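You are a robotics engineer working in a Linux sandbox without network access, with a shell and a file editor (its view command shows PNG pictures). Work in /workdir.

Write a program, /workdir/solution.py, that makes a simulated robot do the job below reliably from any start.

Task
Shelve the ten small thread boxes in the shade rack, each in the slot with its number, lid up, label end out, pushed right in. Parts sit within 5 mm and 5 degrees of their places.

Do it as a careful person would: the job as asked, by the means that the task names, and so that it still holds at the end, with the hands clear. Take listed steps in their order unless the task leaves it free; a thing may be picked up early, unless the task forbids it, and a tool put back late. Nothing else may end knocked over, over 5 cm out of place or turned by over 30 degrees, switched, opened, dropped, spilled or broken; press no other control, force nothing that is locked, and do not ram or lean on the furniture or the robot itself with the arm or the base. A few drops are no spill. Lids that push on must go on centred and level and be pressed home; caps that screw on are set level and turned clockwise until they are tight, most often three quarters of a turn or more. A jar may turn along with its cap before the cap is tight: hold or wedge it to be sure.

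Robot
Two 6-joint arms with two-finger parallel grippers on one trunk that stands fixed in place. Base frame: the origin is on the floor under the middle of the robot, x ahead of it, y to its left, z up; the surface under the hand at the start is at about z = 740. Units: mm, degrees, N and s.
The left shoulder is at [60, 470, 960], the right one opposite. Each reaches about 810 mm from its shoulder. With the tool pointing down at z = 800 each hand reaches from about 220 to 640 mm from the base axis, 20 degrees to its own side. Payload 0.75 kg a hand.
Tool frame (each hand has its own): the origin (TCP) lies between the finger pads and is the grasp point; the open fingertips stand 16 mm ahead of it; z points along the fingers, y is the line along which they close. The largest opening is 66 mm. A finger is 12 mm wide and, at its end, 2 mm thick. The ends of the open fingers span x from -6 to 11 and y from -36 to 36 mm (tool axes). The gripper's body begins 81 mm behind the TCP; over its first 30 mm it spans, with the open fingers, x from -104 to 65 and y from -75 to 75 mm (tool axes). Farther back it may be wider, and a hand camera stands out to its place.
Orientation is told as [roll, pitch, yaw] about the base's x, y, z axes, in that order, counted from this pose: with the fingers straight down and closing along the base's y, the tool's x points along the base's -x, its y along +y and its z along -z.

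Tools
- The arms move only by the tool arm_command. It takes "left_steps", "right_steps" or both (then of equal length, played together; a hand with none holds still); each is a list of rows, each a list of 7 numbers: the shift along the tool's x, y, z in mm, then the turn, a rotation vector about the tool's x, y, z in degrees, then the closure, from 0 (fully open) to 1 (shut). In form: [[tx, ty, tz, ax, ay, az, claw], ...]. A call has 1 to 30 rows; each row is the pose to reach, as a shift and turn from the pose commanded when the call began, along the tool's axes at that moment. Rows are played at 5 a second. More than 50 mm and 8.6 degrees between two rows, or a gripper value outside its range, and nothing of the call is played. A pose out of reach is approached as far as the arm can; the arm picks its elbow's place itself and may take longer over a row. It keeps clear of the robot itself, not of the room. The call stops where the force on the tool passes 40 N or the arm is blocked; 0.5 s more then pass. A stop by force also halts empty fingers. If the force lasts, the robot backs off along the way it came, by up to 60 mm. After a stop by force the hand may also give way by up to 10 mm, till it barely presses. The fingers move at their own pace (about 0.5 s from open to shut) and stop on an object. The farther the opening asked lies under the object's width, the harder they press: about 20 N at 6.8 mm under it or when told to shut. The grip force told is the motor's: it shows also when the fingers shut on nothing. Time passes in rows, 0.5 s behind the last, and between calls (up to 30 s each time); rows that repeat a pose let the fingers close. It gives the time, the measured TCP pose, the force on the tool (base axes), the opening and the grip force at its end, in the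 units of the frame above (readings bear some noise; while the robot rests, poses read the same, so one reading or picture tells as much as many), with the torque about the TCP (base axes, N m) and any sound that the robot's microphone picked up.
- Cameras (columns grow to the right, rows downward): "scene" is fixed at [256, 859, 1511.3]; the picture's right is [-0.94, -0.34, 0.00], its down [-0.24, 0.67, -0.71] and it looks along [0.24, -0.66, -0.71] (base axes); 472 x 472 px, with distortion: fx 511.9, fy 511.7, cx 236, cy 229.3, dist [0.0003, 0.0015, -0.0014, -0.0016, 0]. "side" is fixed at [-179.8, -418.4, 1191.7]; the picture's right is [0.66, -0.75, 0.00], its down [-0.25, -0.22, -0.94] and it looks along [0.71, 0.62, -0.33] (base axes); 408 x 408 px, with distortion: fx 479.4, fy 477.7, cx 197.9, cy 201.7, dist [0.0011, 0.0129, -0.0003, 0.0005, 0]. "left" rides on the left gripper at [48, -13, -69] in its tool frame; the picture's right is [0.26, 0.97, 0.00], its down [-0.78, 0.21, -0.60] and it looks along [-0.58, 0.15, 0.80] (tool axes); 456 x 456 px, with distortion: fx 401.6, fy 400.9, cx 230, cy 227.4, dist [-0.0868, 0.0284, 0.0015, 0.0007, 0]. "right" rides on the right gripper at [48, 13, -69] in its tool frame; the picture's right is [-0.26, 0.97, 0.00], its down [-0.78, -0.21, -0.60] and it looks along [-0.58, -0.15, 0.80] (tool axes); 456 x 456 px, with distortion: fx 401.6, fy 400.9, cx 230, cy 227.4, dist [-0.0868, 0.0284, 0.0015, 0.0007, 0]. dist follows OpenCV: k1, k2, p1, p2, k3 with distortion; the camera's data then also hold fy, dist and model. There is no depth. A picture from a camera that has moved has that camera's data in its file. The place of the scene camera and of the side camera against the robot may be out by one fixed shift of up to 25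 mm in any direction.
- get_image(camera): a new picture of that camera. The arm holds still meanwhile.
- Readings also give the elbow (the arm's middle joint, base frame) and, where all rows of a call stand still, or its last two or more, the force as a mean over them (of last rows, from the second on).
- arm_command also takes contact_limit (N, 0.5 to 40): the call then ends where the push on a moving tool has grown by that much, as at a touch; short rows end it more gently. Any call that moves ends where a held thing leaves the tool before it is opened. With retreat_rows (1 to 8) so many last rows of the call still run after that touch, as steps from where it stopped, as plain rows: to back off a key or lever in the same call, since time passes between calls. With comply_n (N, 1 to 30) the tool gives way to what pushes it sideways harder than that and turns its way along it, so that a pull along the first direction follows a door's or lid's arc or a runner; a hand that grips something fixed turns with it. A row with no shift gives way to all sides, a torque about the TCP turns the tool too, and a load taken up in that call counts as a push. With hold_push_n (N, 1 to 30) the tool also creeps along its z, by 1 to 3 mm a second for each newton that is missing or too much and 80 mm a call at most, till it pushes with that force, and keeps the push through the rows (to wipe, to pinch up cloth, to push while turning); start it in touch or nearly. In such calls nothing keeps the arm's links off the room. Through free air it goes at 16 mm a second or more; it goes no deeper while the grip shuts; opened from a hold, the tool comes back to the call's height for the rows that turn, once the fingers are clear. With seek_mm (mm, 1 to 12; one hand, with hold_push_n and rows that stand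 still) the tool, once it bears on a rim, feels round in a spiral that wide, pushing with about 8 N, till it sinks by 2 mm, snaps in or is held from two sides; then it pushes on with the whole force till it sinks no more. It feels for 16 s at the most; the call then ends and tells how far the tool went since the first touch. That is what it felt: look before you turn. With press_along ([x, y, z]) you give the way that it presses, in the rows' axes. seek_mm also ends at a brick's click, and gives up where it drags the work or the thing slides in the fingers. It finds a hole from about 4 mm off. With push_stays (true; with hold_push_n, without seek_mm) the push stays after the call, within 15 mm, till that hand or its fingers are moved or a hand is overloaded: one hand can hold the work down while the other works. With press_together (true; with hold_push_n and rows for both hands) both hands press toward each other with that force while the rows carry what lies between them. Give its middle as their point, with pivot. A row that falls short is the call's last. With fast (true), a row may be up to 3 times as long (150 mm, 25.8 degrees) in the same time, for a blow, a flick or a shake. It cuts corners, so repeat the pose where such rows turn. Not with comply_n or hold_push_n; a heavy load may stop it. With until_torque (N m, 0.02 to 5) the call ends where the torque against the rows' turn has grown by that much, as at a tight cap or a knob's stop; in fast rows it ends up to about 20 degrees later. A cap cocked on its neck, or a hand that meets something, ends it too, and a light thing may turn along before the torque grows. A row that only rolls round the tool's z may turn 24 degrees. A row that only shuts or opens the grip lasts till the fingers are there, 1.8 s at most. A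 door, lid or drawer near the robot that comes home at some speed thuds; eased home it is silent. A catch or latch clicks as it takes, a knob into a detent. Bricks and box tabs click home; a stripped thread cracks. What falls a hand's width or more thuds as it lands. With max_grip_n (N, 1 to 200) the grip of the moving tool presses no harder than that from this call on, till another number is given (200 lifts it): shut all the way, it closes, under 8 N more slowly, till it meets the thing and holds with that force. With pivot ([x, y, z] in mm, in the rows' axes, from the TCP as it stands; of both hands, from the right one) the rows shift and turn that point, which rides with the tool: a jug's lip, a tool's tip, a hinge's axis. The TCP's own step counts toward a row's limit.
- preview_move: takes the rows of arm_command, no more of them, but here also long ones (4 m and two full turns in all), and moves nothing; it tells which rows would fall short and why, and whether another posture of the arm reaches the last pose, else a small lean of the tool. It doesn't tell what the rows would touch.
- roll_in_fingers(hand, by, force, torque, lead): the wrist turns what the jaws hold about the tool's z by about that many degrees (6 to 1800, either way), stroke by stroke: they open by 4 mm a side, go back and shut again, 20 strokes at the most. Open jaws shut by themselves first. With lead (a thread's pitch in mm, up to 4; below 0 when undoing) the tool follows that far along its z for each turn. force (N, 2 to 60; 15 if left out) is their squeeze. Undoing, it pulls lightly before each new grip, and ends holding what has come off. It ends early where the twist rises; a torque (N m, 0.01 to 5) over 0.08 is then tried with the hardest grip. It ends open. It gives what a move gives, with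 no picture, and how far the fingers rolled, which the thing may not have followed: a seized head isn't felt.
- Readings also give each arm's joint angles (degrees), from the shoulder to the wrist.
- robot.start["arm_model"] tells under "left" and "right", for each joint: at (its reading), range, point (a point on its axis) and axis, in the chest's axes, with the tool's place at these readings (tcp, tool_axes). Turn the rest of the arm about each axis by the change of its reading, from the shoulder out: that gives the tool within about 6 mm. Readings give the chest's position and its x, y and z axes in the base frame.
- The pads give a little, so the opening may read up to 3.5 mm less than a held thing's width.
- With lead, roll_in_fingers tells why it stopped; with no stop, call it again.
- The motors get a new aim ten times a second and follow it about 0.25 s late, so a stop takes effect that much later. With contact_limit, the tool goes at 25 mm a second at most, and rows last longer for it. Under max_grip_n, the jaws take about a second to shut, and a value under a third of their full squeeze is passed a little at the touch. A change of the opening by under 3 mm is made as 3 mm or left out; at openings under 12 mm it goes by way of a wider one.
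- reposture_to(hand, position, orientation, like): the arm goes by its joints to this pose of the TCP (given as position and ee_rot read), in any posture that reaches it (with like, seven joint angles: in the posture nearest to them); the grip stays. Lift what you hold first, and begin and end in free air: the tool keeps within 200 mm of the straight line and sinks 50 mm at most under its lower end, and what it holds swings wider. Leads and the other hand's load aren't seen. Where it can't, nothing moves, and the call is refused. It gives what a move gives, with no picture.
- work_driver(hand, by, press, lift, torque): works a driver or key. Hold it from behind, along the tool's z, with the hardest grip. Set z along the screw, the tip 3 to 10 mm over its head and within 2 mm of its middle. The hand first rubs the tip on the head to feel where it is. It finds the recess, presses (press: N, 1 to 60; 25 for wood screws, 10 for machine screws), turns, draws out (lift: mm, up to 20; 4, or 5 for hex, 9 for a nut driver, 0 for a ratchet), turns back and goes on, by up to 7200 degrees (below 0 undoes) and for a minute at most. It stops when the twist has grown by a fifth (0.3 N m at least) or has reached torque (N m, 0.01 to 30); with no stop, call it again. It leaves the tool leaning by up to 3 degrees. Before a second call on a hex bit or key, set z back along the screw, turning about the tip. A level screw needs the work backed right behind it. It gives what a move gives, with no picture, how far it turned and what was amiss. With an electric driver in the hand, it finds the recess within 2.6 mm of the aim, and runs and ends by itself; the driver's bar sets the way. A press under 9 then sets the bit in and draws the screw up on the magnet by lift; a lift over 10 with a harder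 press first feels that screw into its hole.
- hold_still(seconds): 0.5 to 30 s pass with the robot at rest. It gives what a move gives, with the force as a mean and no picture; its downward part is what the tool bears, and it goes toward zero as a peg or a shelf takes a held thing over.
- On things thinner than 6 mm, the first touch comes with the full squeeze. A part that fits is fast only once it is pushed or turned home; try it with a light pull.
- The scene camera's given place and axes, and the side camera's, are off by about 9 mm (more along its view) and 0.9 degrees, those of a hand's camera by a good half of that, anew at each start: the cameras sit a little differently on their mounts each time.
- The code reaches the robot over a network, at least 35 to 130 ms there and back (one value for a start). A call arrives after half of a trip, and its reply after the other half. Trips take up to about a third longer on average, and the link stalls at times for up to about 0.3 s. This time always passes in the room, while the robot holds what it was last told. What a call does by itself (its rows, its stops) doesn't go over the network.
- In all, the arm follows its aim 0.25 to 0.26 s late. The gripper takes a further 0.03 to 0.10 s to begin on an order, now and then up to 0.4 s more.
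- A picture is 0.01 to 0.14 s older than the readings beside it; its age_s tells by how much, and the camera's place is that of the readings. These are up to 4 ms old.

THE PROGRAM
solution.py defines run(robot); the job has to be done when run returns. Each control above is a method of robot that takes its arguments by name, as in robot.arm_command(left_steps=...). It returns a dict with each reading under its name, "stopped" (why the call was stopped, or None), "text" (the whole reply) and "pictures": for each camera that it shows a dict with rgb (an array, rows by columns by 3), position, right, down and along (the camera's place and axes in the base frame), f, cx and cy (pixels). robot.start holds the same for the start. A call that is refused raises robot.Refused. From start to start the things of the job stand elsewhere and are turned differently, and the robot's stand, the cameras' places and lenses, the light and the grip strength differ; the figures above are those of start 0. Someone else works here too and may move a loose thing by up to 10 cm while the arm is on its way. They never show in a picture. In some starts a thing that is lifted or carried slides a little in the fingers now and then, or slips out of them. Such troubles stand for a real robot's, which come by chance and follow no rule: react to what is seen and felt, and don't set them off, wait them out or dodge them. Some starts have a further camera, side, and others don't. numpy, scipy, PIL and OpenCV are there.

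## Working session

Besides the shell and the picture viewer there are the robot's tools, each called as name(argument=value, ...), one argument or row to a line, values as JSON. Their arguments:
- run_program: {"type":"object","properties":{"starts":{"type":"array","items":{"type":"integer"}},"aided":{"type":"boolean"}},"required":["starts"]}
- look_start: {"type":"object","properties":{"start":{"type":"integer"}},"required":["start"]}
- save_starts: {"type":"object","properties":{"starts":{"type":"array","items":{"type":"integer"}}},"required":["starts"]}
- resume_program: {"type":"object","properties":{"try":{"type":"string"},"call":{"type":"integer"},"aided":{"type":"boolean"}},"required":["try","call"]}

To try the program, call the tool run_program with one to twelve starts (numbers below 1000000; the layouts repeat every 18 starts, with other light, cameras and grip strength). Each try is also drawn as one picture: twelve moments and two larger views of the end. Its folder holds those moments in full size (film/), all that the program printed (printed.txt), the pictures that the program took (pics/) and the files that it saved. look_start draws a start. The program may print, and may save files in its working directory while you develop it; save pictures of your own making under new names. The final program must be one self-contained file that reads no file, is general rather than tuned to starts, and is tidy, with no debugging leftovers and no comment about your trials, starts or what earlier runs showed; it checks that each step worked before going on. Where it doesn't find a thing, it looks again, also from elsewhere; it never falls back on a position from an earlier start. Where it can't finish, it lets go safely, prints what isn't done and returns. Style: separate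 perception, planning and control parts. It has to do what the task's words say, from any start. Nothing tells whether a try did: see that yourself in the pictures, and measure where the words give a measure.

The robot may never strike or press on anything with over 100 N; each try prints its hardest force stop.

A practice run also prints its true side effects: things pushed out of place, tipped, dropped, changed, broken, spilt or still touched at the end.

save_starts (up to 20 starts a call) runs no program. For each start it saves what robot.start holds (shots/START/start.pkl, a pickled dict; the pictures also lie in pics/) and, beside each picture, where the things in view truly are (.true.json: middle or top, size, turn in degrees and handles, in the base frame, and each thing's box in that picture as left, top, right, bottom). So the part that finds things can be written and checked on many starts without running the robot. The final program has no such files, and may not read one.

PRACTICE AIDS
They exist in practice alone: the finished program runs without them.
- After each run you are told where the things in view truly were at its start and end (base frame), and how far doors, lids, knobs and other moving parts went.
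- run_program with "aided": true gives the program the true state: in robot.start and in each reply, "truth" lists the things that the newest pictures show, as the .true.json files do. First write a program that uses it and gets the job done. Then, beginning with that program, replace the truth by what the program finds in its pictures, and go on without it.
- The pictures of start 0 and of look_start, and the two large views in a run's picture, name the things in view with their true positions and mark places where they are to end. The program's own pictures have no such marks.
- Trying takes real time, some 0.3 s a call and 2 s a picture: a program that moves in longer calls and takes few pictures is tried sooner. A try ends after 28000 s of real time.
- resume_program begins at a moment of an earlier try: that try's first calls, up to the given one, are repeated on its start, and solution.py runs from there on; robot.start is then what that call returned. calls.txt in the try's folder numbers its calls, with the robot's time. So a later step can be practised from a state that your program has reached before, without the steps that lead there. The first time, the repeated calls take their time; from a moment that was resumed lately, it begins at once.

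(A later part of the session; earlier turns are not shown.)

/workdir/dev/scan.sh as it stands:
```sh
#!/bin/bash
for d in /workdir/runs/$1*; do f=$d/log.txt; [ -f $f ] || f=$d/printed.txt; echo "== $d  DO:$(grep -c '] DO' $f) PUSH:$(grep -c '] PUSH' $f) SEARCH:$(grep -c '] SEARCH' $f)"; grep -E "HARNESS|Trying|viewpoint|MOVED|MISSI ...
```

run_program(
  starts=[24,25,26,27,28,29,30,31,32,33,34,35],
)

```text
start 24: the program ran to its end; ended at 723 s after 379 calls; force stops 0; side effects: none; picture: runs/013_start24/film.png
truly, at the start (base frame, mm): small thread box middle [357.0, 5.0, 767.0], turned -68.0 degrees; small thread box middle [395.0, 589.0, 767.0], turned -89.0 degrees; small thread box middle [550.0, 35.0, 767.0], turned -91.0 degrees; small thread box middle [382.0, 391.0, 767.0], turned 36.0 degrees; small thread box middle [414.0, 127.0, 767.0], turned 134.0 degrees; small thread box middle [550.0, 445.0, 767.0], turned 89.0 degrees; small thread box middle [550.0, -50.0, 767.0], turned -89.0 degrees; small thread box middle [390.0, 507.0, 767.0], turned -90.0 degrees; small thread box middle [395.0, -109.0, 767.0], turned 91.0 degrees; small thread box middle [562.0, 560.0, 767.0], turned -74.0 degrees; new drive wheel middle [535.0, -380.0, 768.0], turned 0.0 degrees; shade rack middle [584.0, 240.0, 821.0], turned -90.0 degrees; peg block middle [535.0, -380.0, 753.0], turned -90.0 degrees
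truly, at the end (base frame, mm): small thread box middle [595.0, 353.0, 867.0], turned -90.0 degrees; small thread box middle [595.0, 296.0, 867.0], turned -90.0 degrees; small thread box middle [595.0, 239.0, 867.0], turned -90.0 degrees; small thread box middle [595.0, 185.0, 867.0], turned -90.0 degrees; small thread box middle [595.0, 128.0, 867.0], turned -90.0 degrees; small thread box middle [595.0, 352.0, 801.0], turned -90.0 degrees; small thread box middle [595.0, 295.0, 801.0], turned -90.0 degrees; small thread box middle [595.0, 239.0, 801.0], turned -90.0 degrees; small thread box middle [595.0, 185.0, 801.0], turned -90.0 degrees; small thread box middle [595.0, 128.0, 801.0], turned -90.0 degrees; knurled nut middle [555.0, -500.0, 825.0], turned -90.0 degrees; orange banded cone middle [365.0, 677.0, 787.0], turned 70.0 degrees; cracked drive wheel middle [555.0, -500.0, 809.0], turned 0.0 degrees; purple banded cone middle [443.0, 677.0, 787.0], turned -150.0 degrees; new drive wheel middle [535.0, -380.0, 768.0], turned 0.0 degrees; bobbin winder middle [555.0, -550.0, 790.0], turned -90.0 degrees
Trying again: things are not where they were.

start 25: the program ran to its end; ended at 718 s after 387 calls; force stops 0; side effects: none; picture: runs/013_start25/film.png
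truly, at the start (base frame, mm): small thread box middle [390.0, -77.0, 767.0], turned -90.0 degrees; small thread box middle [395.0, 539.0, 767.0], turned -89.0 degrees; small thread box middle [550.0, -15.0, 767.0], turned -91.0 degrees; small thread box middle [355.0, 339.0, 767.0], turned 87.0 degrees; small thread box middle [454.0, 92.0, 767.0], turned -174.0 degrees; small thread box middle [550.0, 395.0, 767.0], turned 89.0 degrees; small thread box middle [550.0, -100.0, 767.0], turned -89.0 degrees; small thread box middle [390.0, 457.0, 767.0], turned -90.0 degrees; small thread box middle [395.0, -159.0, 767.0], turned 91.0 degrees; small thread box middle [566.0, 505.0, 767.0], turned 36.0 degrees; shade rack middle [584.0, 190.0, 821.0], turned -90.0 degrees; shade rack board middle [585.0, 190.0, 743.0], turned -90.0 degrees; new drive wheel middle [535.0, -430.0, 768.0], turned 0.0 degrees; peg block middle [535.0, -430.0, 753.0], turned -90.0 degrees
truly, at the end (base frame, mm): small thread box middle [595.0, 303.0, 867.0], turned -90.0 degrees; small thread box middle [595.0, 246.0, 867.0], turned -90.0 degrees; small thread box middle [595.0, 191.0, 867.0], turned -90.0 degrees; small thread box middle [595.0, 133.0, 867.0], turned -90.0 degrees; small thread box middle [595.0, 78.0, 867.0], turned -90.0 degrees; small thread box middle [595.0, 303.0, 801.0], turned -90.0 degrees; small thread box middle [595.0, 246.0, 801.0], turned -90.0 degrees; small thread box middle [595.0, 189.0, 801.0], turned -90.0 degrees; small thread box middle [595.0, 134.0, 801.0], turned -90.0 degrees; small thread box middle [595.0, 78.0, 801.0], turned -90.0 degrees; orange banded cone middle [365.0, 627.0, 787.0], turned 70.0 degrees; purple banded cone middle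 [443.0, 627.0, 787.0], turned -150.0 degrees; knurled nut middle [555.0, -550.0, 825.0], turned -90.0 degrees; pink banded cone middle [365.0, 705.0, 787.0], turned 0.0 degrees; cracked drive wheel middle [555.0, -550.0, 809.0], turned 0.0 degrees; new drive wheel middle [535.0, -430.0, 768.0], turned 0.0 degrees

start 26: the program ran to its end; ended at 813 s after 424 calls; force stops 0; side effects: none; picture: runs/013_start26/film.png
truly, at the start (base frame, mm): small thread box middle [340.0, -127.0, 767.0], turned -90.0 degrees; small thread box middle [345.0, 489.0, 767.0], turned -89.0 degrees; small thread box middle [500.0, -65.0, 767.0], turned -91.0 degrees; small thread box middle [328.0, 254.0, 767.0], turned 155.0 degrees; small thread box middle [294.0, 23.0, 767.0], turned 13.0 degrees; small thread box middle [500.0, 345.0, 767.0], turned 89.0 degrees; small thread box middle [493.0, -185.0, 767.0], turned 31.0 degrees; small thread box middle [340.0, 407.0, 767.0], turned -90.0 degrees; small thread box middle [345.0, -209.0, 767.0], turned 91.0 degrees; small thread box middle [535.0, 436.0, 767.0], turned -59.0 degrees; shade rack middle [534.0, 140.0, 821.0], turned -90.0 degrees; shade rack board middle [535.0, 140.0, 743.0], turned -90.0 degrees; new drive wheel middle [485.0, -480.0, 768.0], turned 0.0 degrees; peg block middle [485.0, -480.0, 753.0], turned -90.0 degrees; leaflet middle [734.0, 140.0, 879.0], turned -90.0 degrees
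truly, at the end (base frame, mm): small thread box middle [545.0, 250.0, 867.0], turned -90.0 degrees; small thread box middle [545.0, 194.0, 867.0], turned -90.0 degrees; small thread box middle [545.0, 138.0, 867.0], turned -90.0 degrees; small thread box middle [545.0, 83.0, 867.0], turned -90.0 degrees; small thread box middle [545.0, 27.0, 867.0], turned -90.0 degrees; small thread box middle [545.0, 250.0, 801.0], turned -90.0 degrees; small thread box middle [545.0, 194.0, 801.0], turned -90.0 degrees; small thread box middle [545.0, 139.0, 801.0], turned -90.0 degrees; small thread box middle [545.0, 82.0, 801.0], turned -90.0 degrees; small thread box middle [545.0, 27.0, 801.0], turned -90.0 degrees; orange banded cone middle [315.0, 577.0, 787.0], turned 70.0 degrees; purple banded cone middle [393.0, 577.0, 787.0], turned -150.0 degrees; pink banded cone middle [315.0, 655.0, 787.0], turned 0.0 degrees; knurled nut middle [505.0, -600.0, 825.0], turned -90.0 degrees; teal banded cone middle [393.0, 655.0, 787.0], turned 140.0 degrees; cracked drive wheel middle [505.0, -600.0, 809.0], turned 0.0 degrees
Trying again: the box slid in the fingers.

start 27: the program ran to its end; ended at 645 s after 335 calls; force stops 0; side effects: none; picture: runs/013_start27/film.png
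truly, at the start (base frame, mm): small thread box middle [390.0, 23.0, 767.0], turned -90.0 degrees; small thread box middle [395.0, 639.0, 767.0], turned -89.0 degrees; small thread box middle [550.0, 85.0, 767.0], turned -91.0 degrees; small thread box middle [344.0, 489.0, 767.0], turned 95.0 degrees; small thread box middle [368.0, 148.0, 767.0], turned -27.0 degrees; small thread box middle [577.0, 495.0, 767.0], turned -112.0 degrees; small thread box middle [539.0, -48.0, 767.0], turned -130.0 degrees; small thread box middle [390.0, 557.0, 767.0], turned -90.0 degrees; small thread box middle [355.0, -78.0, 767.0], turned 148.0 degrees; small thread box middle [550.0, 580.0, 767.0], turned -89.0 degrees; shade rack middle [584.0, 290.0, 821.0], turned -90.0 degrees; shade rack board middle [585.0, 290.0, 743.0], turned -90.0 degrees; new drive wheel middle [535.0, -330.0, 768.0], turned 0.0 degrees; peg block middle [535.0, -330.0, 753.0], turned -90.0 degrees
truly, at the end (base frame, mm): small thread box middle [595.0, 401.0, 867.0], turned -90.0 degrees; small thread box middle [595.0, 347.0, 867.0], turned -90.0 degrees; small thread box middle [595.0, 291.0, 867.0], turned -90.0 degrees; small thread box middle [595.0, 234.0, 867.0], turned -90.0 degrees; small thread box middle [595.0, 178.0, 867.0], turned -90.0 degrees; small thread box middle [595.0, 403.0, 801.0], turned -90.0 degrees; small thread box middle [595.0, 346.0, 801.0], turned -90.0 degrees; small thread box middle [595.0, 289.0, 801.0], turned -90.0 degrees; small thread box middle [595.0, 234.0, 801.0], turned -90.0 degrees; small thread box middle [595.0, 178.0, 801.0], turned -90.0 degrees; knurled nut middle [555.0, -450.0, 825.0], turned -90.0 degrees; cracked drive wheel middle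 [555.0, -450.0, 809.0], turned 0.0 degrees; orange banded cone middle [365.0, 727.0, 787.0], turned 70.0 degrees; bobbin winder middle [555.0, -500.0, 790.0], turned -90.0 degrees; purple banded cone middle [443.0, 727.0, 787.0], turned -150.0 degrees; new drive wheel middle [535.0, -330.0, 768.0], turned 0.0 degrees

start 28: the program ran to its end; ended at 708 s after 378 calls; force stops 0; side effects: none; picture: runs/013_start28/film.png
truly, at the start (base frame, mm): small thread box middle [390.0, -27.0, 767.0], turned -90.0 degrees; small thread box middle [395.0, 589.0, 767.0], turned -89.0 degrees; small thread box middle [550.0, 35.0, 767.0], turned -91.0 degrees; small thread box middle [393.0, 334.0, 767.0], turned 65.0 degrees; small thread box middle [402.0, 117.0, 767.0], turned -139.0 degrees; small thread box middle [580.0, 463.0, 767.0], turned -96.0 degrees; small thread box middle [535.0, -67.0, 767.0], turned -127.0 degrees; small thread box middle [390.0, 507.0, 767.0], turned -90.0 degrees; small thread box middle [395.0, -109.0, 767.0], turned 91.0 degrees; small thread box middle [541.0, 569.0, 767.0], turned 47.0 degrees; shade rack middle [584.0, 240.0, 821.0], turned -90.0 degrees
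truly, at the end (base frame, mm): small thread box middle [595.0, 353.0, 867.0], turned -90.0 degrees; small thread box middle [595.0, 296.0, 867.0], turned -90.0 degrees; small thread box middle [595.0, 240.0, 867.0], turned -90.0 degrees; small thread box middle [595.0, 183.0, 867.0], turned -90.0 degrees; small thread box middle [595.0, 127.0, 867.0], turned -90.0 degrees; small thread box middle [595.0, 352.0, 801.0], turned -90.0 degrees; small thread box middle [595.0, 296.0, 801.0], turned -90.0 degrees; small thread box middle [595.0, 241.0, 801.0], turned -90.0 degrees; small thread box middle [595.0, 184.0, 801.0], turned -90.0 degrees; small thread box middle [595.0, 129.0, 801.0], turned -90.0 degrees; orange banded cone middle [365.0, 677.0, 787.0], turned 70.0 degrees; knurled nut middle [555.0, -500.0, 825.0], turned -90.0 degrees; cracked drive wheel middle [555.0, -500.0, 809.0], turned 0.0 degrees; purple banded cone middle [443.0, 677.0, 787.0], turned -150.0 degrees; new drive wheel middle [535.0, -380.0, 768.0], turned 0.0 degrees; bobbin winder middle [555.0, -550.0, 790.0], turned -90.0 degrees

start 29: the program ran to its end; ended at 769 s after 386 calls; force stops 0; side effects: none; picture: runs/013_start29/film.png
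truly, at the start (base frame, mm): small thread box middle [390.0, -77.0, 767.0], turned -90.0 degrees; small thread box middle [395.0, 539.0, 767.0], turned -89.0 degrees; small thread box middle [550.0, -15.0, 767.0], turned -91.0 degrees; small thread box middle [412.0, 371.0, 767.0], turned 76.0 degrees; small thread box middle [357.0, 61.0, 767.0], turned -80.0 degrees; small thread box middle [550.0, 395.0, 767.0], turned 89.0 degrees; small thread box middle [509.0, -135.0, 767.0], turned 15.0 degrees; small thread box middle [390.0, 457.0, 767.0], turned -90.0 degrees; small thread box middle [395.0, -159.0, 767.0], turned 91.0 degrees; small thread box middle [541.0, 520.0, 767.0], turned 160.0 degrees; shade rack middle [584.0, 190.0, 821.0], turned -90.0 degrees
truly, at the end (base frame, mm): small thread box middle [595.0, 303.0, 867.0], turned -90.0 degrees; small thread box middle [595.0, 244.0, 867.0], turned -90.0 degrees; small thread box middle [595.0, 191.0, 867.0], turned -90.0 degrees; small thread box middle [595.0, 135.0, 867.0], turned -90.0 degrees; small thread box middle [595.0, 79.0, 867.0], turned -90.0 degrees; small thread box middle [595.0, 302.0, 801.0], turned -90.0 degrees; small thread box middle [595.0, 246.0, 801.0], turned -90.0 degrees; small thread box middle [595.0, 189.0, 801.0], turned -90.0 degrees; small thread box middle [595.0, 134.0, 801.0], turned -90.0 degrees; small thread box middle [595.0, 79.0, 801.0], turned -90.0 degrees; orange banded cone middle [365.0, 627.0, 787.0], turned 70.0 degrees; purple banded cone middle [443.0, 627.0, 787.0], turned -150.0 degrees; knurled nut middle [555.0, -550.0, 825.0], turned -90.0 degrees; pink banded cone middle [365.0, 705.0, 787.0], turned 0.0 degrees; cracked drive wheel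 middle [555.0, -550.0, 809.0], turned 0.0 degrees; new drive wheel middle [535.0, -430.0, 768.0], turned 0.0 degrees

start 30: the program ran to its end; ended at 862 s after 446 calls; force stops 0; side effects: none; picture: runs/013_start30/film.png
truly, at the start (base frame, mm): small thread box middle [390.0, -127.0, 767.0], turned -90.0 degrees; small thread box middle [452.0, 500.0, 767.0], turned -95.0 degrees; small thread box middle [550.0, -65.0, 767.0], turned -91.0 degrees; small thread box middle [383.0, 254.0, 767.0], turned -136.0 degrees; small thread box middle [429.0, 37.0, 767.0], turned -62.0 degrees; small thread box middle [525.0, 348.0, 767.0], turned 85.0 degrees; small thread box middle [583.0, -168.0, 767.0], turned 110.0 degrees; small thread box middle [390.0, 407.0, 767.0], turned -90.0 degrees; small thread box middle [395.0, -209.0, 767.0], turned 91.0 degrees; small thread box middle [566.0, 478.0, 767.0], turned 170.0 degrees; shade rack middle [584.0, 140.0, 821.0], turned -90.0 degrees; shade rack board middle [585.0, 140.0, 743.0], turned -90.0 degrees; new drive wheel middle [535.0, -480.0, 768.0], turned 0.0 degrees
truly, at the end (base frame, mm): small thread box middle [595.0, 251.0, 867.0], turned -90.0 degrees; small thread box middle [595.0, 197.0, 867.0], turned -90.0 degrees; small thread box middle [595.0, 140.0, 867.0], turned -90.0 degrees; small thread box middle [595.0, 85.0, 867.0], turned -90.0 degrees; small thread box middle [595.0, 28.0, 867.0], turned -90.0 degrees; small thread box middle [595.0, 253.0, 801.0], turned -90.0 degrees; small thread box middle [595.0, 196.0, 801.0], turned -90.0 degrees; small thread box middle [595.0, 140.0, 801.0], turned -90.0 degrees; small thread box middle [595.0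, 85.0, 801.0], turned -90.0 degrees; small thread box middle [595.0, 29.0, 801.0], turned -90.0 degrees; orange banded cone middle [365.0, 577.0, 787.0], turned 70.0 degrees; purple banded cone middle [443.0, 577.0, 787.0], turned -150.0 degrees; pink banded cone middle [365.0, 655.0, 787.0], turned 0.0 degrees; teal banded cone middle [443.0, 655.0, 787.0], turned 140.0 degrees; knurled nut middle [555.0, -600.0, 825.0], turned -90.0 degrees; new drive wheel middle [535.0, -480.0, 768.0], turned 0.0 degrees
Trying again: things are not where they were.

start 31: the program ran to its end; ended at 696 s after 376 calls; force stops 0; side effects: none; picture: runs/013_start31/film.png
truly, at the start (base frame, mm): small thread box middle [390.0, -27.0, 767.0], turned -90.0 degrees; small thread box middle [395.0, 589.0, 767.0], turned -89.0 degrees; small thread box middle [550.0, 35.0, 767.0], turned -91.0 degrees; small thread box middle [331.0, 363.0, 767.0], turned -5.0 degrees; small thread box middle [428.0, 86.0, 767.0], turned -156.0 degrees; small thread box middle [550.0, 445.0, 767.0], turned 89.0 degrees; small thread box middle [550.0, -50.0, 767.0], turned -89.0 degrees; small thread box middle [390.0, 507.0, 767.0], turned -90.0 degrees; small thread box middle [395.0, -109.0, 767.0], turned 91.0 degrees; small thread box middle [559.0, 565.0, 767.0], turned 170.0 degrees; shade rack middle [584.0, 240.0, 821.0], turned -90.0 degrees
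truly, at the end (base frame, mm): small thread box middle [595.0, 352.0, 867.0], turned -90.0 degrees; small thread box middle [595.0, 297.0, 867.0], turned -90.0 degrees; small thread box middle [595.0, 240.0, 867.0], turned -90.0 degrees; small thread box middle [595.0, 183.0, 867.0], turned -90.0 degrees; small thread box middle [595.0, 128.0, 867.0], turned -90.0 degrees; small thread box middle [595.0, 351.0, 801.0], turned -90.0 degrees; small thread box middle [595.0, 297.0, 801.0], turned -90.0 degrees; small thread box middle [595.0, 240.0, 801.0], turned -90.0 degrees; small thread box middle [595.0, 184.0, 801.0], turned -90.0 degrees; small thread box middle [595.0, 128.0, 801.0], turned -90.0 degrees; knurled nut middle [555.0, -500.0, 825.0], turned -90.0 degrees; orange banded cone middle [365.0, 677.0, 787.0], turned 70.0 degrees; cracked drive wheel middle [555.0, -500.0, 809.0], turned 0.0 degrees; purple banded cone middle [443.0, 677.0, 787.0], turned -150.0 degrees; new drive wheel middle [535.0, -380.0, 768.0], turned 0.0 degrees; bobbin winder middle [555.0, -550.0, 790.0], turned -90.0 degrees

start 32: the program ran to its end; ended at 790 s after 411 calls; force stops 0; side effects: none; picture: runs/013_start32/film.png
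truly, at the start (base frame, mm): small thread box middle [390.0, -77.0, 767.0], turned -90.0 degrees; small thread box middle [395.0, 539.0, 767.0], turned -89.0 degrees; small thread box middle [581.0, -12.0, 767.0], turned 90.0 degrees; small thread box middle [373.0, 270.0, 767.0], turned 59.0 degrees; small thread box middle [365.0, 111.0, 767.0], turned 7.0 degrees; small thread box middle [550.0, 395.0, 767.0], turned 89.0 degrees; small thread box middle [550.0, -100.0, 767.0], turned -89.0 degrees; small thread box middle [390.0, 457.0, 767.0], turned -90.0 degrees; small thread box middle [355.0, -170.0, 767.0], turned 77.0 degrees; small thread box middle [550.0, 480.0, 767.0], turned -89.0 degrees; shade rack middle [584.0, 190.0, 821.0], turned -90.0 degrees; shade rack board middle [585.0, 190.0, 743.0], turned -90.0 degrees
truly, at the end (base frame, mm): small thread box middle [595.0, 303.0, 867.0], turned -90.0 degrees; small thread box middle [595.0, 247.0, 867.0], turned -90.0 degrees; small thread box middle [595.0, 191.0, 867.0], turned -90.0 degrees; small thread box middle [595.0, 135.0, 867.0], turned -90.0 degrees; small thread box middle [595.0, 78.0, 867.0], turned -90.0 degrees; small thread box middle [595.0, 303.0, 801.0], turned -90.0 degrees; small thread box middle [595.0, 247.0, 801.0], turned -90.0 degrees; small thread box middle [595.0, 191.0, 801.0], turned -90.0 degrees; small thread box middle [595.0, 135.0, 801.0], turned -90.0 degrees; small thread box middle [595.0, 79.0, 801.0], turned -90.0 degrees; orange banded cone middle [365.0, 627.0, 787.0], turned 70.0 degrees; purple banded cone middle [443.0, 627.0, 787.0], turned -150.0 degrees; knurled nut middle [555.0, -550.0, 825.0], turned -90.0 degrees; pink banded cone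 middle [365.0, 705.0, 787.0], turned 0.0 degrees; cracked drive wheel middle [555.0, -550.0, 809.0], turned 0.0 degrees; new drive wheel middle [535.0, -430.0, 768.0], turned 0.0 degrees

start 33: the program ran to its end; ended at 699 s after 383 calls; force stops 0; side effects: none; picture: runs/013_start33/film.png
truly, at the start (base frame, mm): small thread box middle [340.0, -27.0, 767.0], turned -90.0 degrees; small thread box middle [345.0, 589.0, 767.0], turned -89.0 degrees; small thread box middle [500.0, 35.0, 767.0], turned -91.0 degrees; small thread box middle [340.0, 425.0, 767.0], turned -91.0 degrees; small thread box middle [336.0, 110.0, 767.0], turned 97.0 degrees; small thread box middle [500.0, 445.0, 767.0], turned 89.0 degrees; small thread box middle [500.0, -50.0, 767.0], turned -89.0 degrees; small thread box middle [340.0, 507.0, 767.0], turned -90.0 degrees; small thread box middle [345.0, -109.0, 767.0], turned 91.0 degrees; small thread box middle [500.0, 530.0, 767.0], turned -89.0 degrees; shade rack middle [534.0, 240.0, 821.0], turned -90.0 degrees; new drive wheel middle [485.0, -380.0, 768.0], turned 0.0 degrees; shade rack board middle [535.0, 240.0, 743.0], turned -90.0 degrees; peg block middle [485.0, -380.0, 753.0], turned -90.0 degrees
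truly, at the end (base frame, mm): small thread box middle [545.0, 352.0, 867.0], turned -90.0 degrees; small thread box middle [545.0, 297.0, 867.0], turned -90.0 degrees; small thread box middle [545.0, 241.0, 867.0], turned -90.0 degrees; small thread box middle [545.0, 184.0, 867.0], turned -90.0 degrees; small thread box middle [545.0, 127.0, 867.0], turned -90.0 degrees; small thread box middle [545.0, 351.0, 801.0], turned -90.0 degrees; small thread box middle [545.0, 296.0, 801.0], turned -90.0 degrees; small thread box middle [545.0, 240.0, 801.0], turned -90.0 degrees; small thread box middle [545.0, 184.0, 801.0], turned -90.0 degrees; small thread box middle [545.0, 128.0, 801.0], turned -90.0 degrees; knurled nut middle [505.0, -500.0, 825.0], turned -90.0 degrees; cracked drive wheel middle [505.0, -500.0, 809.0], turned 0.0 degrees; orange banded cone middle [315.0, 677.0, 787.0], turned 70.0 degrees; purple banded cone middle [393.0, 677.0, 787.0], turned -150.0 degrees; new drive wheel middle [485.0, -380.0, 768.0], turned 0.0 degrees; bobbin winder middle [505.0, -550.0, 790.0], turned -90.0 degrees

start 34: the program ran to its end; ended at 722 s after 390 calls; force stops 0; side effects: none; picture: runs/013_start34/film.png
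truly, at the start (base frame, mm): small thread box middle [340.0, -27.0, 767.0], turned -90.0 degrees; small thread box middle [345.0, 589.0, 767.0], turned -89.0 degrees; small thread box middle [500.0, 35.0, 767.0], turned -91.0 degrees; small thread box middle [368.0, 363.0, 767.0], turned -95.0 degrees; small thread box middle [364.0, 115.0, 767.0], turned 173.0 degrees; small thread box middle [500.0, 445.0, 767.0], turned 89.0 degrees; small thread box middle [492.0, -90.0, 767.0], turned 136.0 degrees; small thread box middle [261.0, 470.0, 767.0], turned -1.0 degrees; small thread box middle [345.0, -109.0, 767.0], turned 91.0 degrees; small thread box middle [500.0, 530.0, 767.0], turned -89.0 degrees; shade rack middle [534.0, 240.0, 821.0], turned -90.0 degrees; shade rack board middle [535.0, 240.0, 743.0], turned -90.0 degrees; new drive wheel middle [485.0, -380.0, 768.0], turned 0.0 degrees; peg block middle [485.0, -380.0, 753.0], turned -90.0 degrees
truly, at the end (base frame, mm): small thread box middle [545.0, 352.0, 867.0], turned -90.0 degrees; small thread box middle [545.0, 296.0, 867.0], turned -90.0 degrees; small thread box middle [545.0, 241.0, 867.0], turned -90.0 degrees; small thread box middle [545.0, 185.0, 867.0], turned -90.0 degrees; small thread box middle [545.0, 128.0, 867.0], turned -90.0 degrees; small thread box middle [545.0, 352.0, 801.0], turned -90.0 degrees; small thread box middle [545.0, 297.0, 801.0], turned -90.0 degrees; small thread box middle [545.0, 241.0, 801.0], turned -90.0 degrees; small thread box middle [545.0, 183.0, 801.0], turned -90.0 degrees; small thread box middle [545.0, 128.0, 801.0], turned -90.0 degrees; knurled nut middle [505.0, -500.0, 825.0], turned -90.0 degrees; cracked drive wheel middle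 [505.0, -500.0, 809.0], turned 0.0 degrees; orange banded cone middle [315.0, 677.0, 787.0], turned 70.0 degrees; purple banded cone middle [393.0, 677.0, 787.0], turned -150.0 degrees; new drive wheel middle [485.0, -380.0, 768.0], turned 0.0 degrees; bobbin winder middle [505.0, -550.0, 790.0], turned -90.0 degrees

start 35: the program ran to its end; ended at 772 s after 393 calls; force stops 0; side effects: none; picture: runs/013_start35/film.png
truly, at the start (base frame, mm): small thread box middle [390.0, -77.0, 767.0], turned -90.0 degrees; small thread box middle [395.0, 539.0, 767.0], turned -89.0 degrees; small thread box middle [550.0, -15.0, 767.0], turned -91.0 degrees; small thread box middle [429.0, 288.0, 767.0], turned 21.0 degrees; small thread box middle [396.0, 85.0, 767.0], turned 103.0 degrees; small thread box middle [550.0, 395.0, 767.0], turned 89.0 degrees; small thread box middle [550.0, -100.0, 767.0], turned -89.0 degrees; small thread box middle [389.0, 434.0, 767.0], turned 145.0 degrees; small thread box middle [350.0, -155.0, 767.0], turned -100.0 degrees; small thread box middle [551.0, 500.0, 767.0], turned 153.0 degrees; shade rack middle [584.0, 190.0, 821.0], turned -90.0 degrees; shade rack board middle [585.0, 190.0, 743.0], turned -90.0 degrees
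truly, at the end (base frame, mm): small thread box middle [595.0, 302.0, 867.0], turned -90.0 degrees; small thread box middle [595.0, 245.0, 867.0], turned -90.0 degrees; small thread box middle [595.0, 191.0, 867.0], turned -90.0 degrees; small thread box middle [595.0, 135.0, 867.0], turned -90.0 degrees; small thread box middle [595.0, 78.0, 867.0], turned -90.0 degrees; small thread box middle [595.0, 303.0, 801.0], turned -90.0 degrees; small thread box middle [595.0, 246.0, 801.0], turned -90.0 degrees; small thread box middle [595.0, 191.0, 801.0], turned -90.0 degrees; small thread box middle [595.0, 134.0, 801.0], turned -90.0 degrees; small thread box middle [594.0, 78.0, 801.0], turned -90.0 degrees; orange banded cone middle [365.0, 627.0, 787.0], turned 70.0 degrees; purple banded cone middle [443.0, 627.0, 787.0], turned -150.0 degrees; knurled nut middle [555.0, -550.0, 825.0], turned -90.0 degrees; pink banded cone middle [365.0, 705.0, 787.0], turned 0.0 degrees; cracked drive wheel middle [555.0, -550.0, 809.0], turned 0.0 degrees; new drive wheel middle [535.0, -430.0, 768.0], turned 0.0 degrees
Trying again: the box slipped out.
```

```bash
cd /workdir/dev; ./scan.sh 013 | grep -vE "look [0-9] |look 1[01] |TEXT"; grep -h FINISH ../runs/013_start26/log.txt | cut -c1-200; grep -E "nose|DO|offset" ../runs/013_start26/log.txt | cut -c1-120 | head -90
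```

```text
== /workdir/runs/013_start24  DO:14 PUSH:10 SEARCH:1
[245 465] look 76 l MISSING {(0, 3)}
[245 465] SAY Trying again: things are not where they were.
[248 476] look 77 r MOVED 03[-65.3 53. -0.9 -0.5 -0.4 -1.1] 
== /workdir/runs/013_start25  DO:13 PUSH:10 SEARCH:0
== /workdir/runs/013_start26  DO:16 PUSH:10 SEARCH:0
[83 148] look 27 l MOVED 14[-1.3 0.5 -4.5 0.4 0.5 0.1] 
[245 477] look 75 l held [-26. 0. 3. 0. -12. 0.] False 
[250 485] SAY Trying again: the box slid in the fingers.
== /workdir/runs/013_start27  DO:11 PUSH:10 SEARCH:0
== /workdir/runs/013_start28  DO:12 PUSH:10 SEARCH:0
[44 84] DRAW_OUT 
== /workdir/runs/013_start29  DO:14 PUSH:10 SEARCH:0
[131 237] look 43 l MOVED 11[-0. -0.9 3. -0. 0.1 -0.3] 
== /workdir/runs/013_start30  DO:18 PUSH:10 SEARCH:0
[33 62] look 13 l MOVED 13[ 58.6 -41.2 0.1 0. -0. -0.4] 
[35 64] SAY Trying again: things are not where they were.
[187 360] look 58 r MOVED 10[ 0.4 3.5 0.8 0.1 -0.1 0.4] 
[326 640] look 99 l MOVED 04[ 0.3 0.5 3.2 0.5 -0.5 0.2] 
== /workdir/runs/013_start31  DO:13 PUSH:10 SEARCH:0
== /workdir/runs/013_start32  DO:15 PUSH:10 SEARCH:0
== /workdir/runs/013_start33  DO:13 PUSH:10 SEARCH:0
[32 59] look 13 r MOVED 12[3.1 2. 0.1 0. 0. 0.4] 
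== /workdir/runs/013_start34  DO:14 PUSH:10 SEARCH:0
[30 56] look 12 r MOVED 12[ 8.6 9.2 0.1 -0. 0. 1.1] 
[32 59] look 13 r MOVED 01[-3.8 1.2 -0.1 0. -0. 0.5] 03[-3.8 -0.5 -0. 0. -0. 0.5] 
[167 290] look 53 l MOVED 04[-3. 0. -0.5 0.2 0.8 0.1] 
== /workdir/runs/013_start35  DO:14 PUSH:10 SEARCH:1
[38 75] STOPPED arm_command stopped in row 8 (left hand): the held thing left the tool; the commanded pose is now the measured one
[39 76] SAY Trying again: the box slipped out.
[43 87] look 14 l MOVED 14[-11.1 -3.2 -65.5 -0.4 0.1 -1.5] 
[235 467] look 69 r MOVED 03[-1.2 0.6 4.3 -0.1 0.3 0. ] 
[423 809] FINISH (array([530.8, 145.3, 746. ,  -0. ,   0. ,   0.3]), [-1.4, -1.2, -1.3, -1.4, -2.0, -1.1, -1.0, -1.4, -1.4, -1.6], {'left': array([-0.6,  0. ,  0.6,  2.5, -0.1, -2. ,  0.1,  0.1,  0.1,
[30 51] DO ('left', (1, 3), '2', array([-34.,   3.,  12.,   0.,   0.]), 0, array([ 326.4,  257.3,  766.9,   -0.2,   -0.1
[42 83]     nose [-65.6   0.5  17.2] rpy [0.1 0.  0.1]
[46 87]     nose [-43.2   1.7   4.9] rpy [ 0.2 -0.1  0.1]
[49 90]     nose [-21.6   0.9   3.4] rpy [ 0.1 -0.   0.1]
[60 110]   offset [-1.6 -1.6 -0.1  0.   0.5  0. ]
[60 110] DO ('left', (1, 4), '3', array([-34.,   3.,  12.,   0.,   0.]), 0, array([292.9,  26.1, 767.3,   0.1,   0.1, 10
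[71 133]     nose [-66.4   0.6  17. ] rpy [0.2 0.5 0.2]
[74 136]     nose [-42.4  -0.1   4.3] rpy [ 0.2  0.1 -0. ]
[78 140]     nose [-22.3   0.5   3.8] rpy [-0.2  0.2  0.4]
[89 160]   offset [-1.5 -1.2 -0.   0.   0.3 -0.2]
[89 160] DO ('left', (0, 2), '3', array([-26.,   3.,   6.,   0.,   0.]), 0, array([337.1, 410.4, 767. ,  -0. ,   0.1,   
[99 179]     nose [-90.3  -0.5  31.5] rpy [ 0.1 -0.2 -0.1]
[102 183]     nose [-60.2  -0.1   3. ] rpy [-0.3 -0.   0.3]
[104 184]     nose [-40.9   0.5   3.6] rpy [ 0.2  0.  -0.1]
[106 186]     nose [-21.5   0.3   3.3] rpy [ 0.1 -0.  -0.1]
[117 208]   offset [-1.8 -1.3  1.1  0.1 -0.6 -0.2]
[117 208] DO ('left', (0, 4), '7', array([-26.,   3.,   6.,   0.,   0.]), 0, array([531.5, 440.1, 766.9,  -0. ,   0.1,  
[129 231]     nose [-91.2   0.1  29.3] rpy [-0.1  0.2  0.1]
[131 234]     nose [-61.3   1.1   3.6] rpy [-0.1  0.   0.1]
[133 236]     nose [-41.7   0.6   2.8] rpy [ 0.2 -0.1  0.2]
[137 240]     nose [-22.3  -1.    3.3] rpy [-0.   0.  -0.1]
[148 261]   offset [-1.9 -0.8  0.9 -0.  -0.2  0. ]
[148 261] DO ('left', (1, 1), '11', array([-34.,  16.,   6.,   0.,   0.]), 0, array([341.2, 492.4, 766.8,  -0. ,   0.1, 
[158 282]     nose [-66.2   0.9  17.8] rpy [ 0.1 -0.1 -0. ]
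[160 284]     nose [-43.1  -0.2   4.3] rpy [ 0.   0.3 -0.1]
[162 286]     nose [-22.5   0.5   3.3] rpy [0.1 0.1 0. ]
[173 306]   offset [-1.4 -2.  -0.2 -0.1  0.4 -0.1]
[173 306] DO ('right', (1, 0), '21', array([-14.,   3.,   6.,   0.,   0.]), 0, array([ 338.4, -123.1,  766.9,   -0. ,   
[189 346] DO ('left', (1, 0), '2', array([-34.,   3.,  12.,   0.,   0.]), 0, array([346.5, -36.5, 767. ,  -0.1,   0.1, -
[201 374]     nose [-65.4   0.4  20.9] rpy [-0.3 -0.3  0.2]
[203 376]     nose [-43.5   1.    4.5] rpy [ 0.  -0.1  0.2]
[205 378]     nose [-22.6   0.6   3.3] rpy [0.  0.2 0.1]
[216 398]   offset [-1.2 -1.8 -0.3 -0.   0.4 -0. ]
[216 398] DO ('right', (0, 3), '22', array([-14.,   3.,   6.,   0.,   0.]), 0, array([ 343.6, -204.8,  767.1,   -0.1,   
[235 455] DO ('left', (0, 3), '2', array([-26.,   3.,  12.,   0.,   0.]), 0, array([316.8, -97.9, 767. ,  -0.2,   0. , -
[250 485] DO ('left', (0, 3), '5', array([-26.,   3.,  24.,   0.,   0.]), 0, array([320.2, -98. , 768.2,   0.7,  -0. , -
[262 505]     nose [-91.2   0.6  29.8] rpy [-0.   0.3  0.3]
[264 507]     nose [-61.9   0.2   4.2] rpy [-0.  0.  0.]
[266 509]     nose [-41.    1.3   2.4] rpy [0.  0.4 0.1]
[268 511]     nose [-21.9   0.5   2.1] rpy [ 0.3  0.1 -0. ]
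[279 529]   offset [-1.8 -1.6  1.3  0.1 -0.6  0.1]
[279 529] DO ('right', (0, 1), '24', array([-14.,   3.,   6.,   0.,   0.]), 0, array([ 491.4, -180.3,  767.1,    0.2,   
[298 572] DO ('left', (0, 1), '2', array([-26.,   3.,  12.,   0.,   0.]), 0, array([344.7,  54.1, 767. ,  -0.1,  -0.1, 1
[312 604]     nose [-90.7   0.6  30.9] rpy [-0.2  0.   0.3]
[314 606]     nose [-62.    0.    3.2] rpy [ 0.1  0.3 -0.2]
[316 608]     nose [-42.1   0.2   2.4] rpy [-0.   0.3  0.1]
[318 610]     nose [-22.7   0.9   2.8] rpy [ 0.1 -0.1  0.1]
[329 632]   offset [-1.8 -1.7  1.1  0.  -0.5 -0. ]
[329 632] DO ('left', (0, 0), '30', array([-42.,   3.,  12.,   0., 180.]), 0, array([496.3, 349.8, 766.9,   0.2,   0.1, 
[344 659] DO ('left', (0, 0), '0', array([-26.,   3.,  12.,   0.,   0.]), 0, array([ 375. ,  353.7,  768.7,   -0.8,   -1
[357 692]     nose [-89.6  -0.4  30.8] rpy [ 0.1 -0.  -0.3]
[359 694]     nose [-61.1  -0.2   4.5] rpy [0.  0.  0.1]
[362 697]     nose [-40.6   0.5   3.7] rpy [ 0.3  0.1 -0.1]
[364 699]     nose [-21.8   0.    2.6] rpy [-0.1  0.1 -0. ]
[376 724]   offset [-1.7 -1.8  1.  -0.  -0.5  0. ]
[376 724] DO ('right', (1, 2), '32', array([-34.,   9.,  18.,   0.,   0.]), 0, array([498. , -60.1, 767. ,  -0.1,   0.1,
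[392 755] DO ('left', (1, 2), '1', array([-34.,   3.,  12.,   0.,   0.]), 0, array([376.7, -65.4, 767.1,  -0. ,   0.2, -
[403 779]     nose [-64.8  -1.   17.8] rpy [-0.2 -0.2  0.1]
[406 782]     nose [-42.1   0.4   3.8] rpy [0.  0.  0.1]
[408 784]     nose [-22.4   1.3   3.9] rpy [ 0.2 -0.1  0.2]
[419 804]   offset [-1.8 -1.7 -0.2 -0.1  0.5 -0. ]
```

View /workdir/runs/013_start26/film.png

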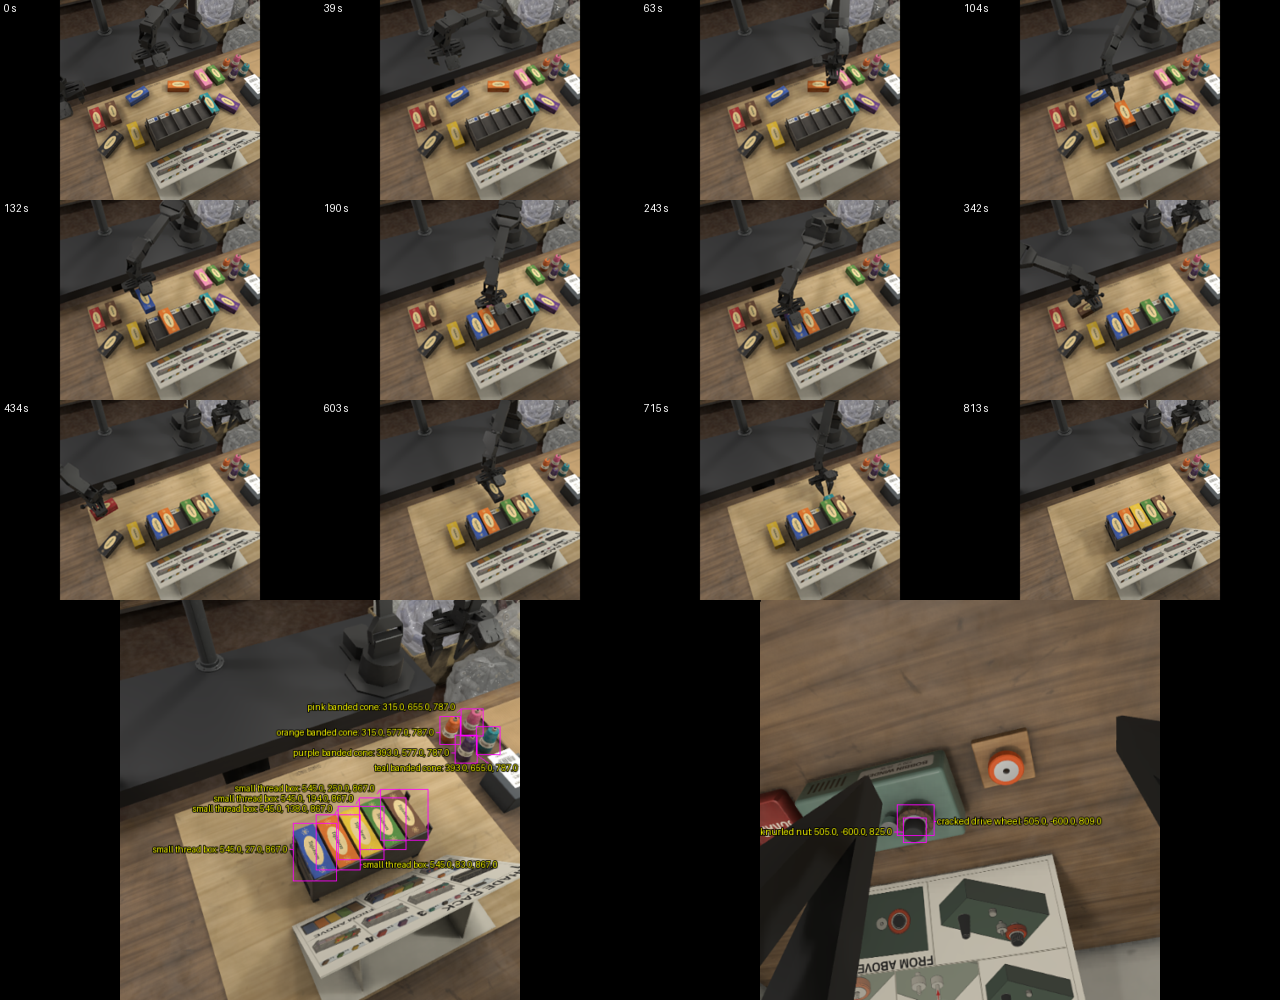

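```bash
cd /workdir/dev; ls; wc -l src/*.py; cat build.sh; awk 'length>120{print FILENAME": "FNR}' src/*.py
```

```text
__pycache__
allheld.py
ba0.py
base.py
build.sh
debug.py
drag.py
e1.py
e2.py
e3.py
e4.py
e5.py
e6.py
e7.py
ed.py
exp3.py
fing.py
grip_shape.py
harness.py
held.py
kin0.py
layouts.py
lib.py
lk.py
look.py
mont.py
mvs.py
q1.py
refine.py
refine2.py
refine3.py
rep.py
scan.sh
src
src_009
src_010
src_013
stats.py
t1.py
t10.py
t2.py
t3.py
t4.py
t5.py
t6.py
t7.py
t8.py
t9.py
tum.py
tv.py
tw.py
vis0.py
why.py
zoom.py
  112 src/a_geometry.py
  224 src/b_models.py
  442 src/c_vision.py
  379 src/d_world.py
  356 src/e_planning.py
  142 src/f_control.py
  354 src/g_task.py
 2009 total
#!/bin/bash
cd /workdir; cat dev/src/*.py > solution.py
[ "$1" = final ] || cat dev/debug.py >> solution.py
[ "$1" = harness ] && cat dev/harness.py >> solution.py
python -c "import ast;ast.parse(open('solution.py').read())" && wc -l solution.py
src/b_models.py: 126
```

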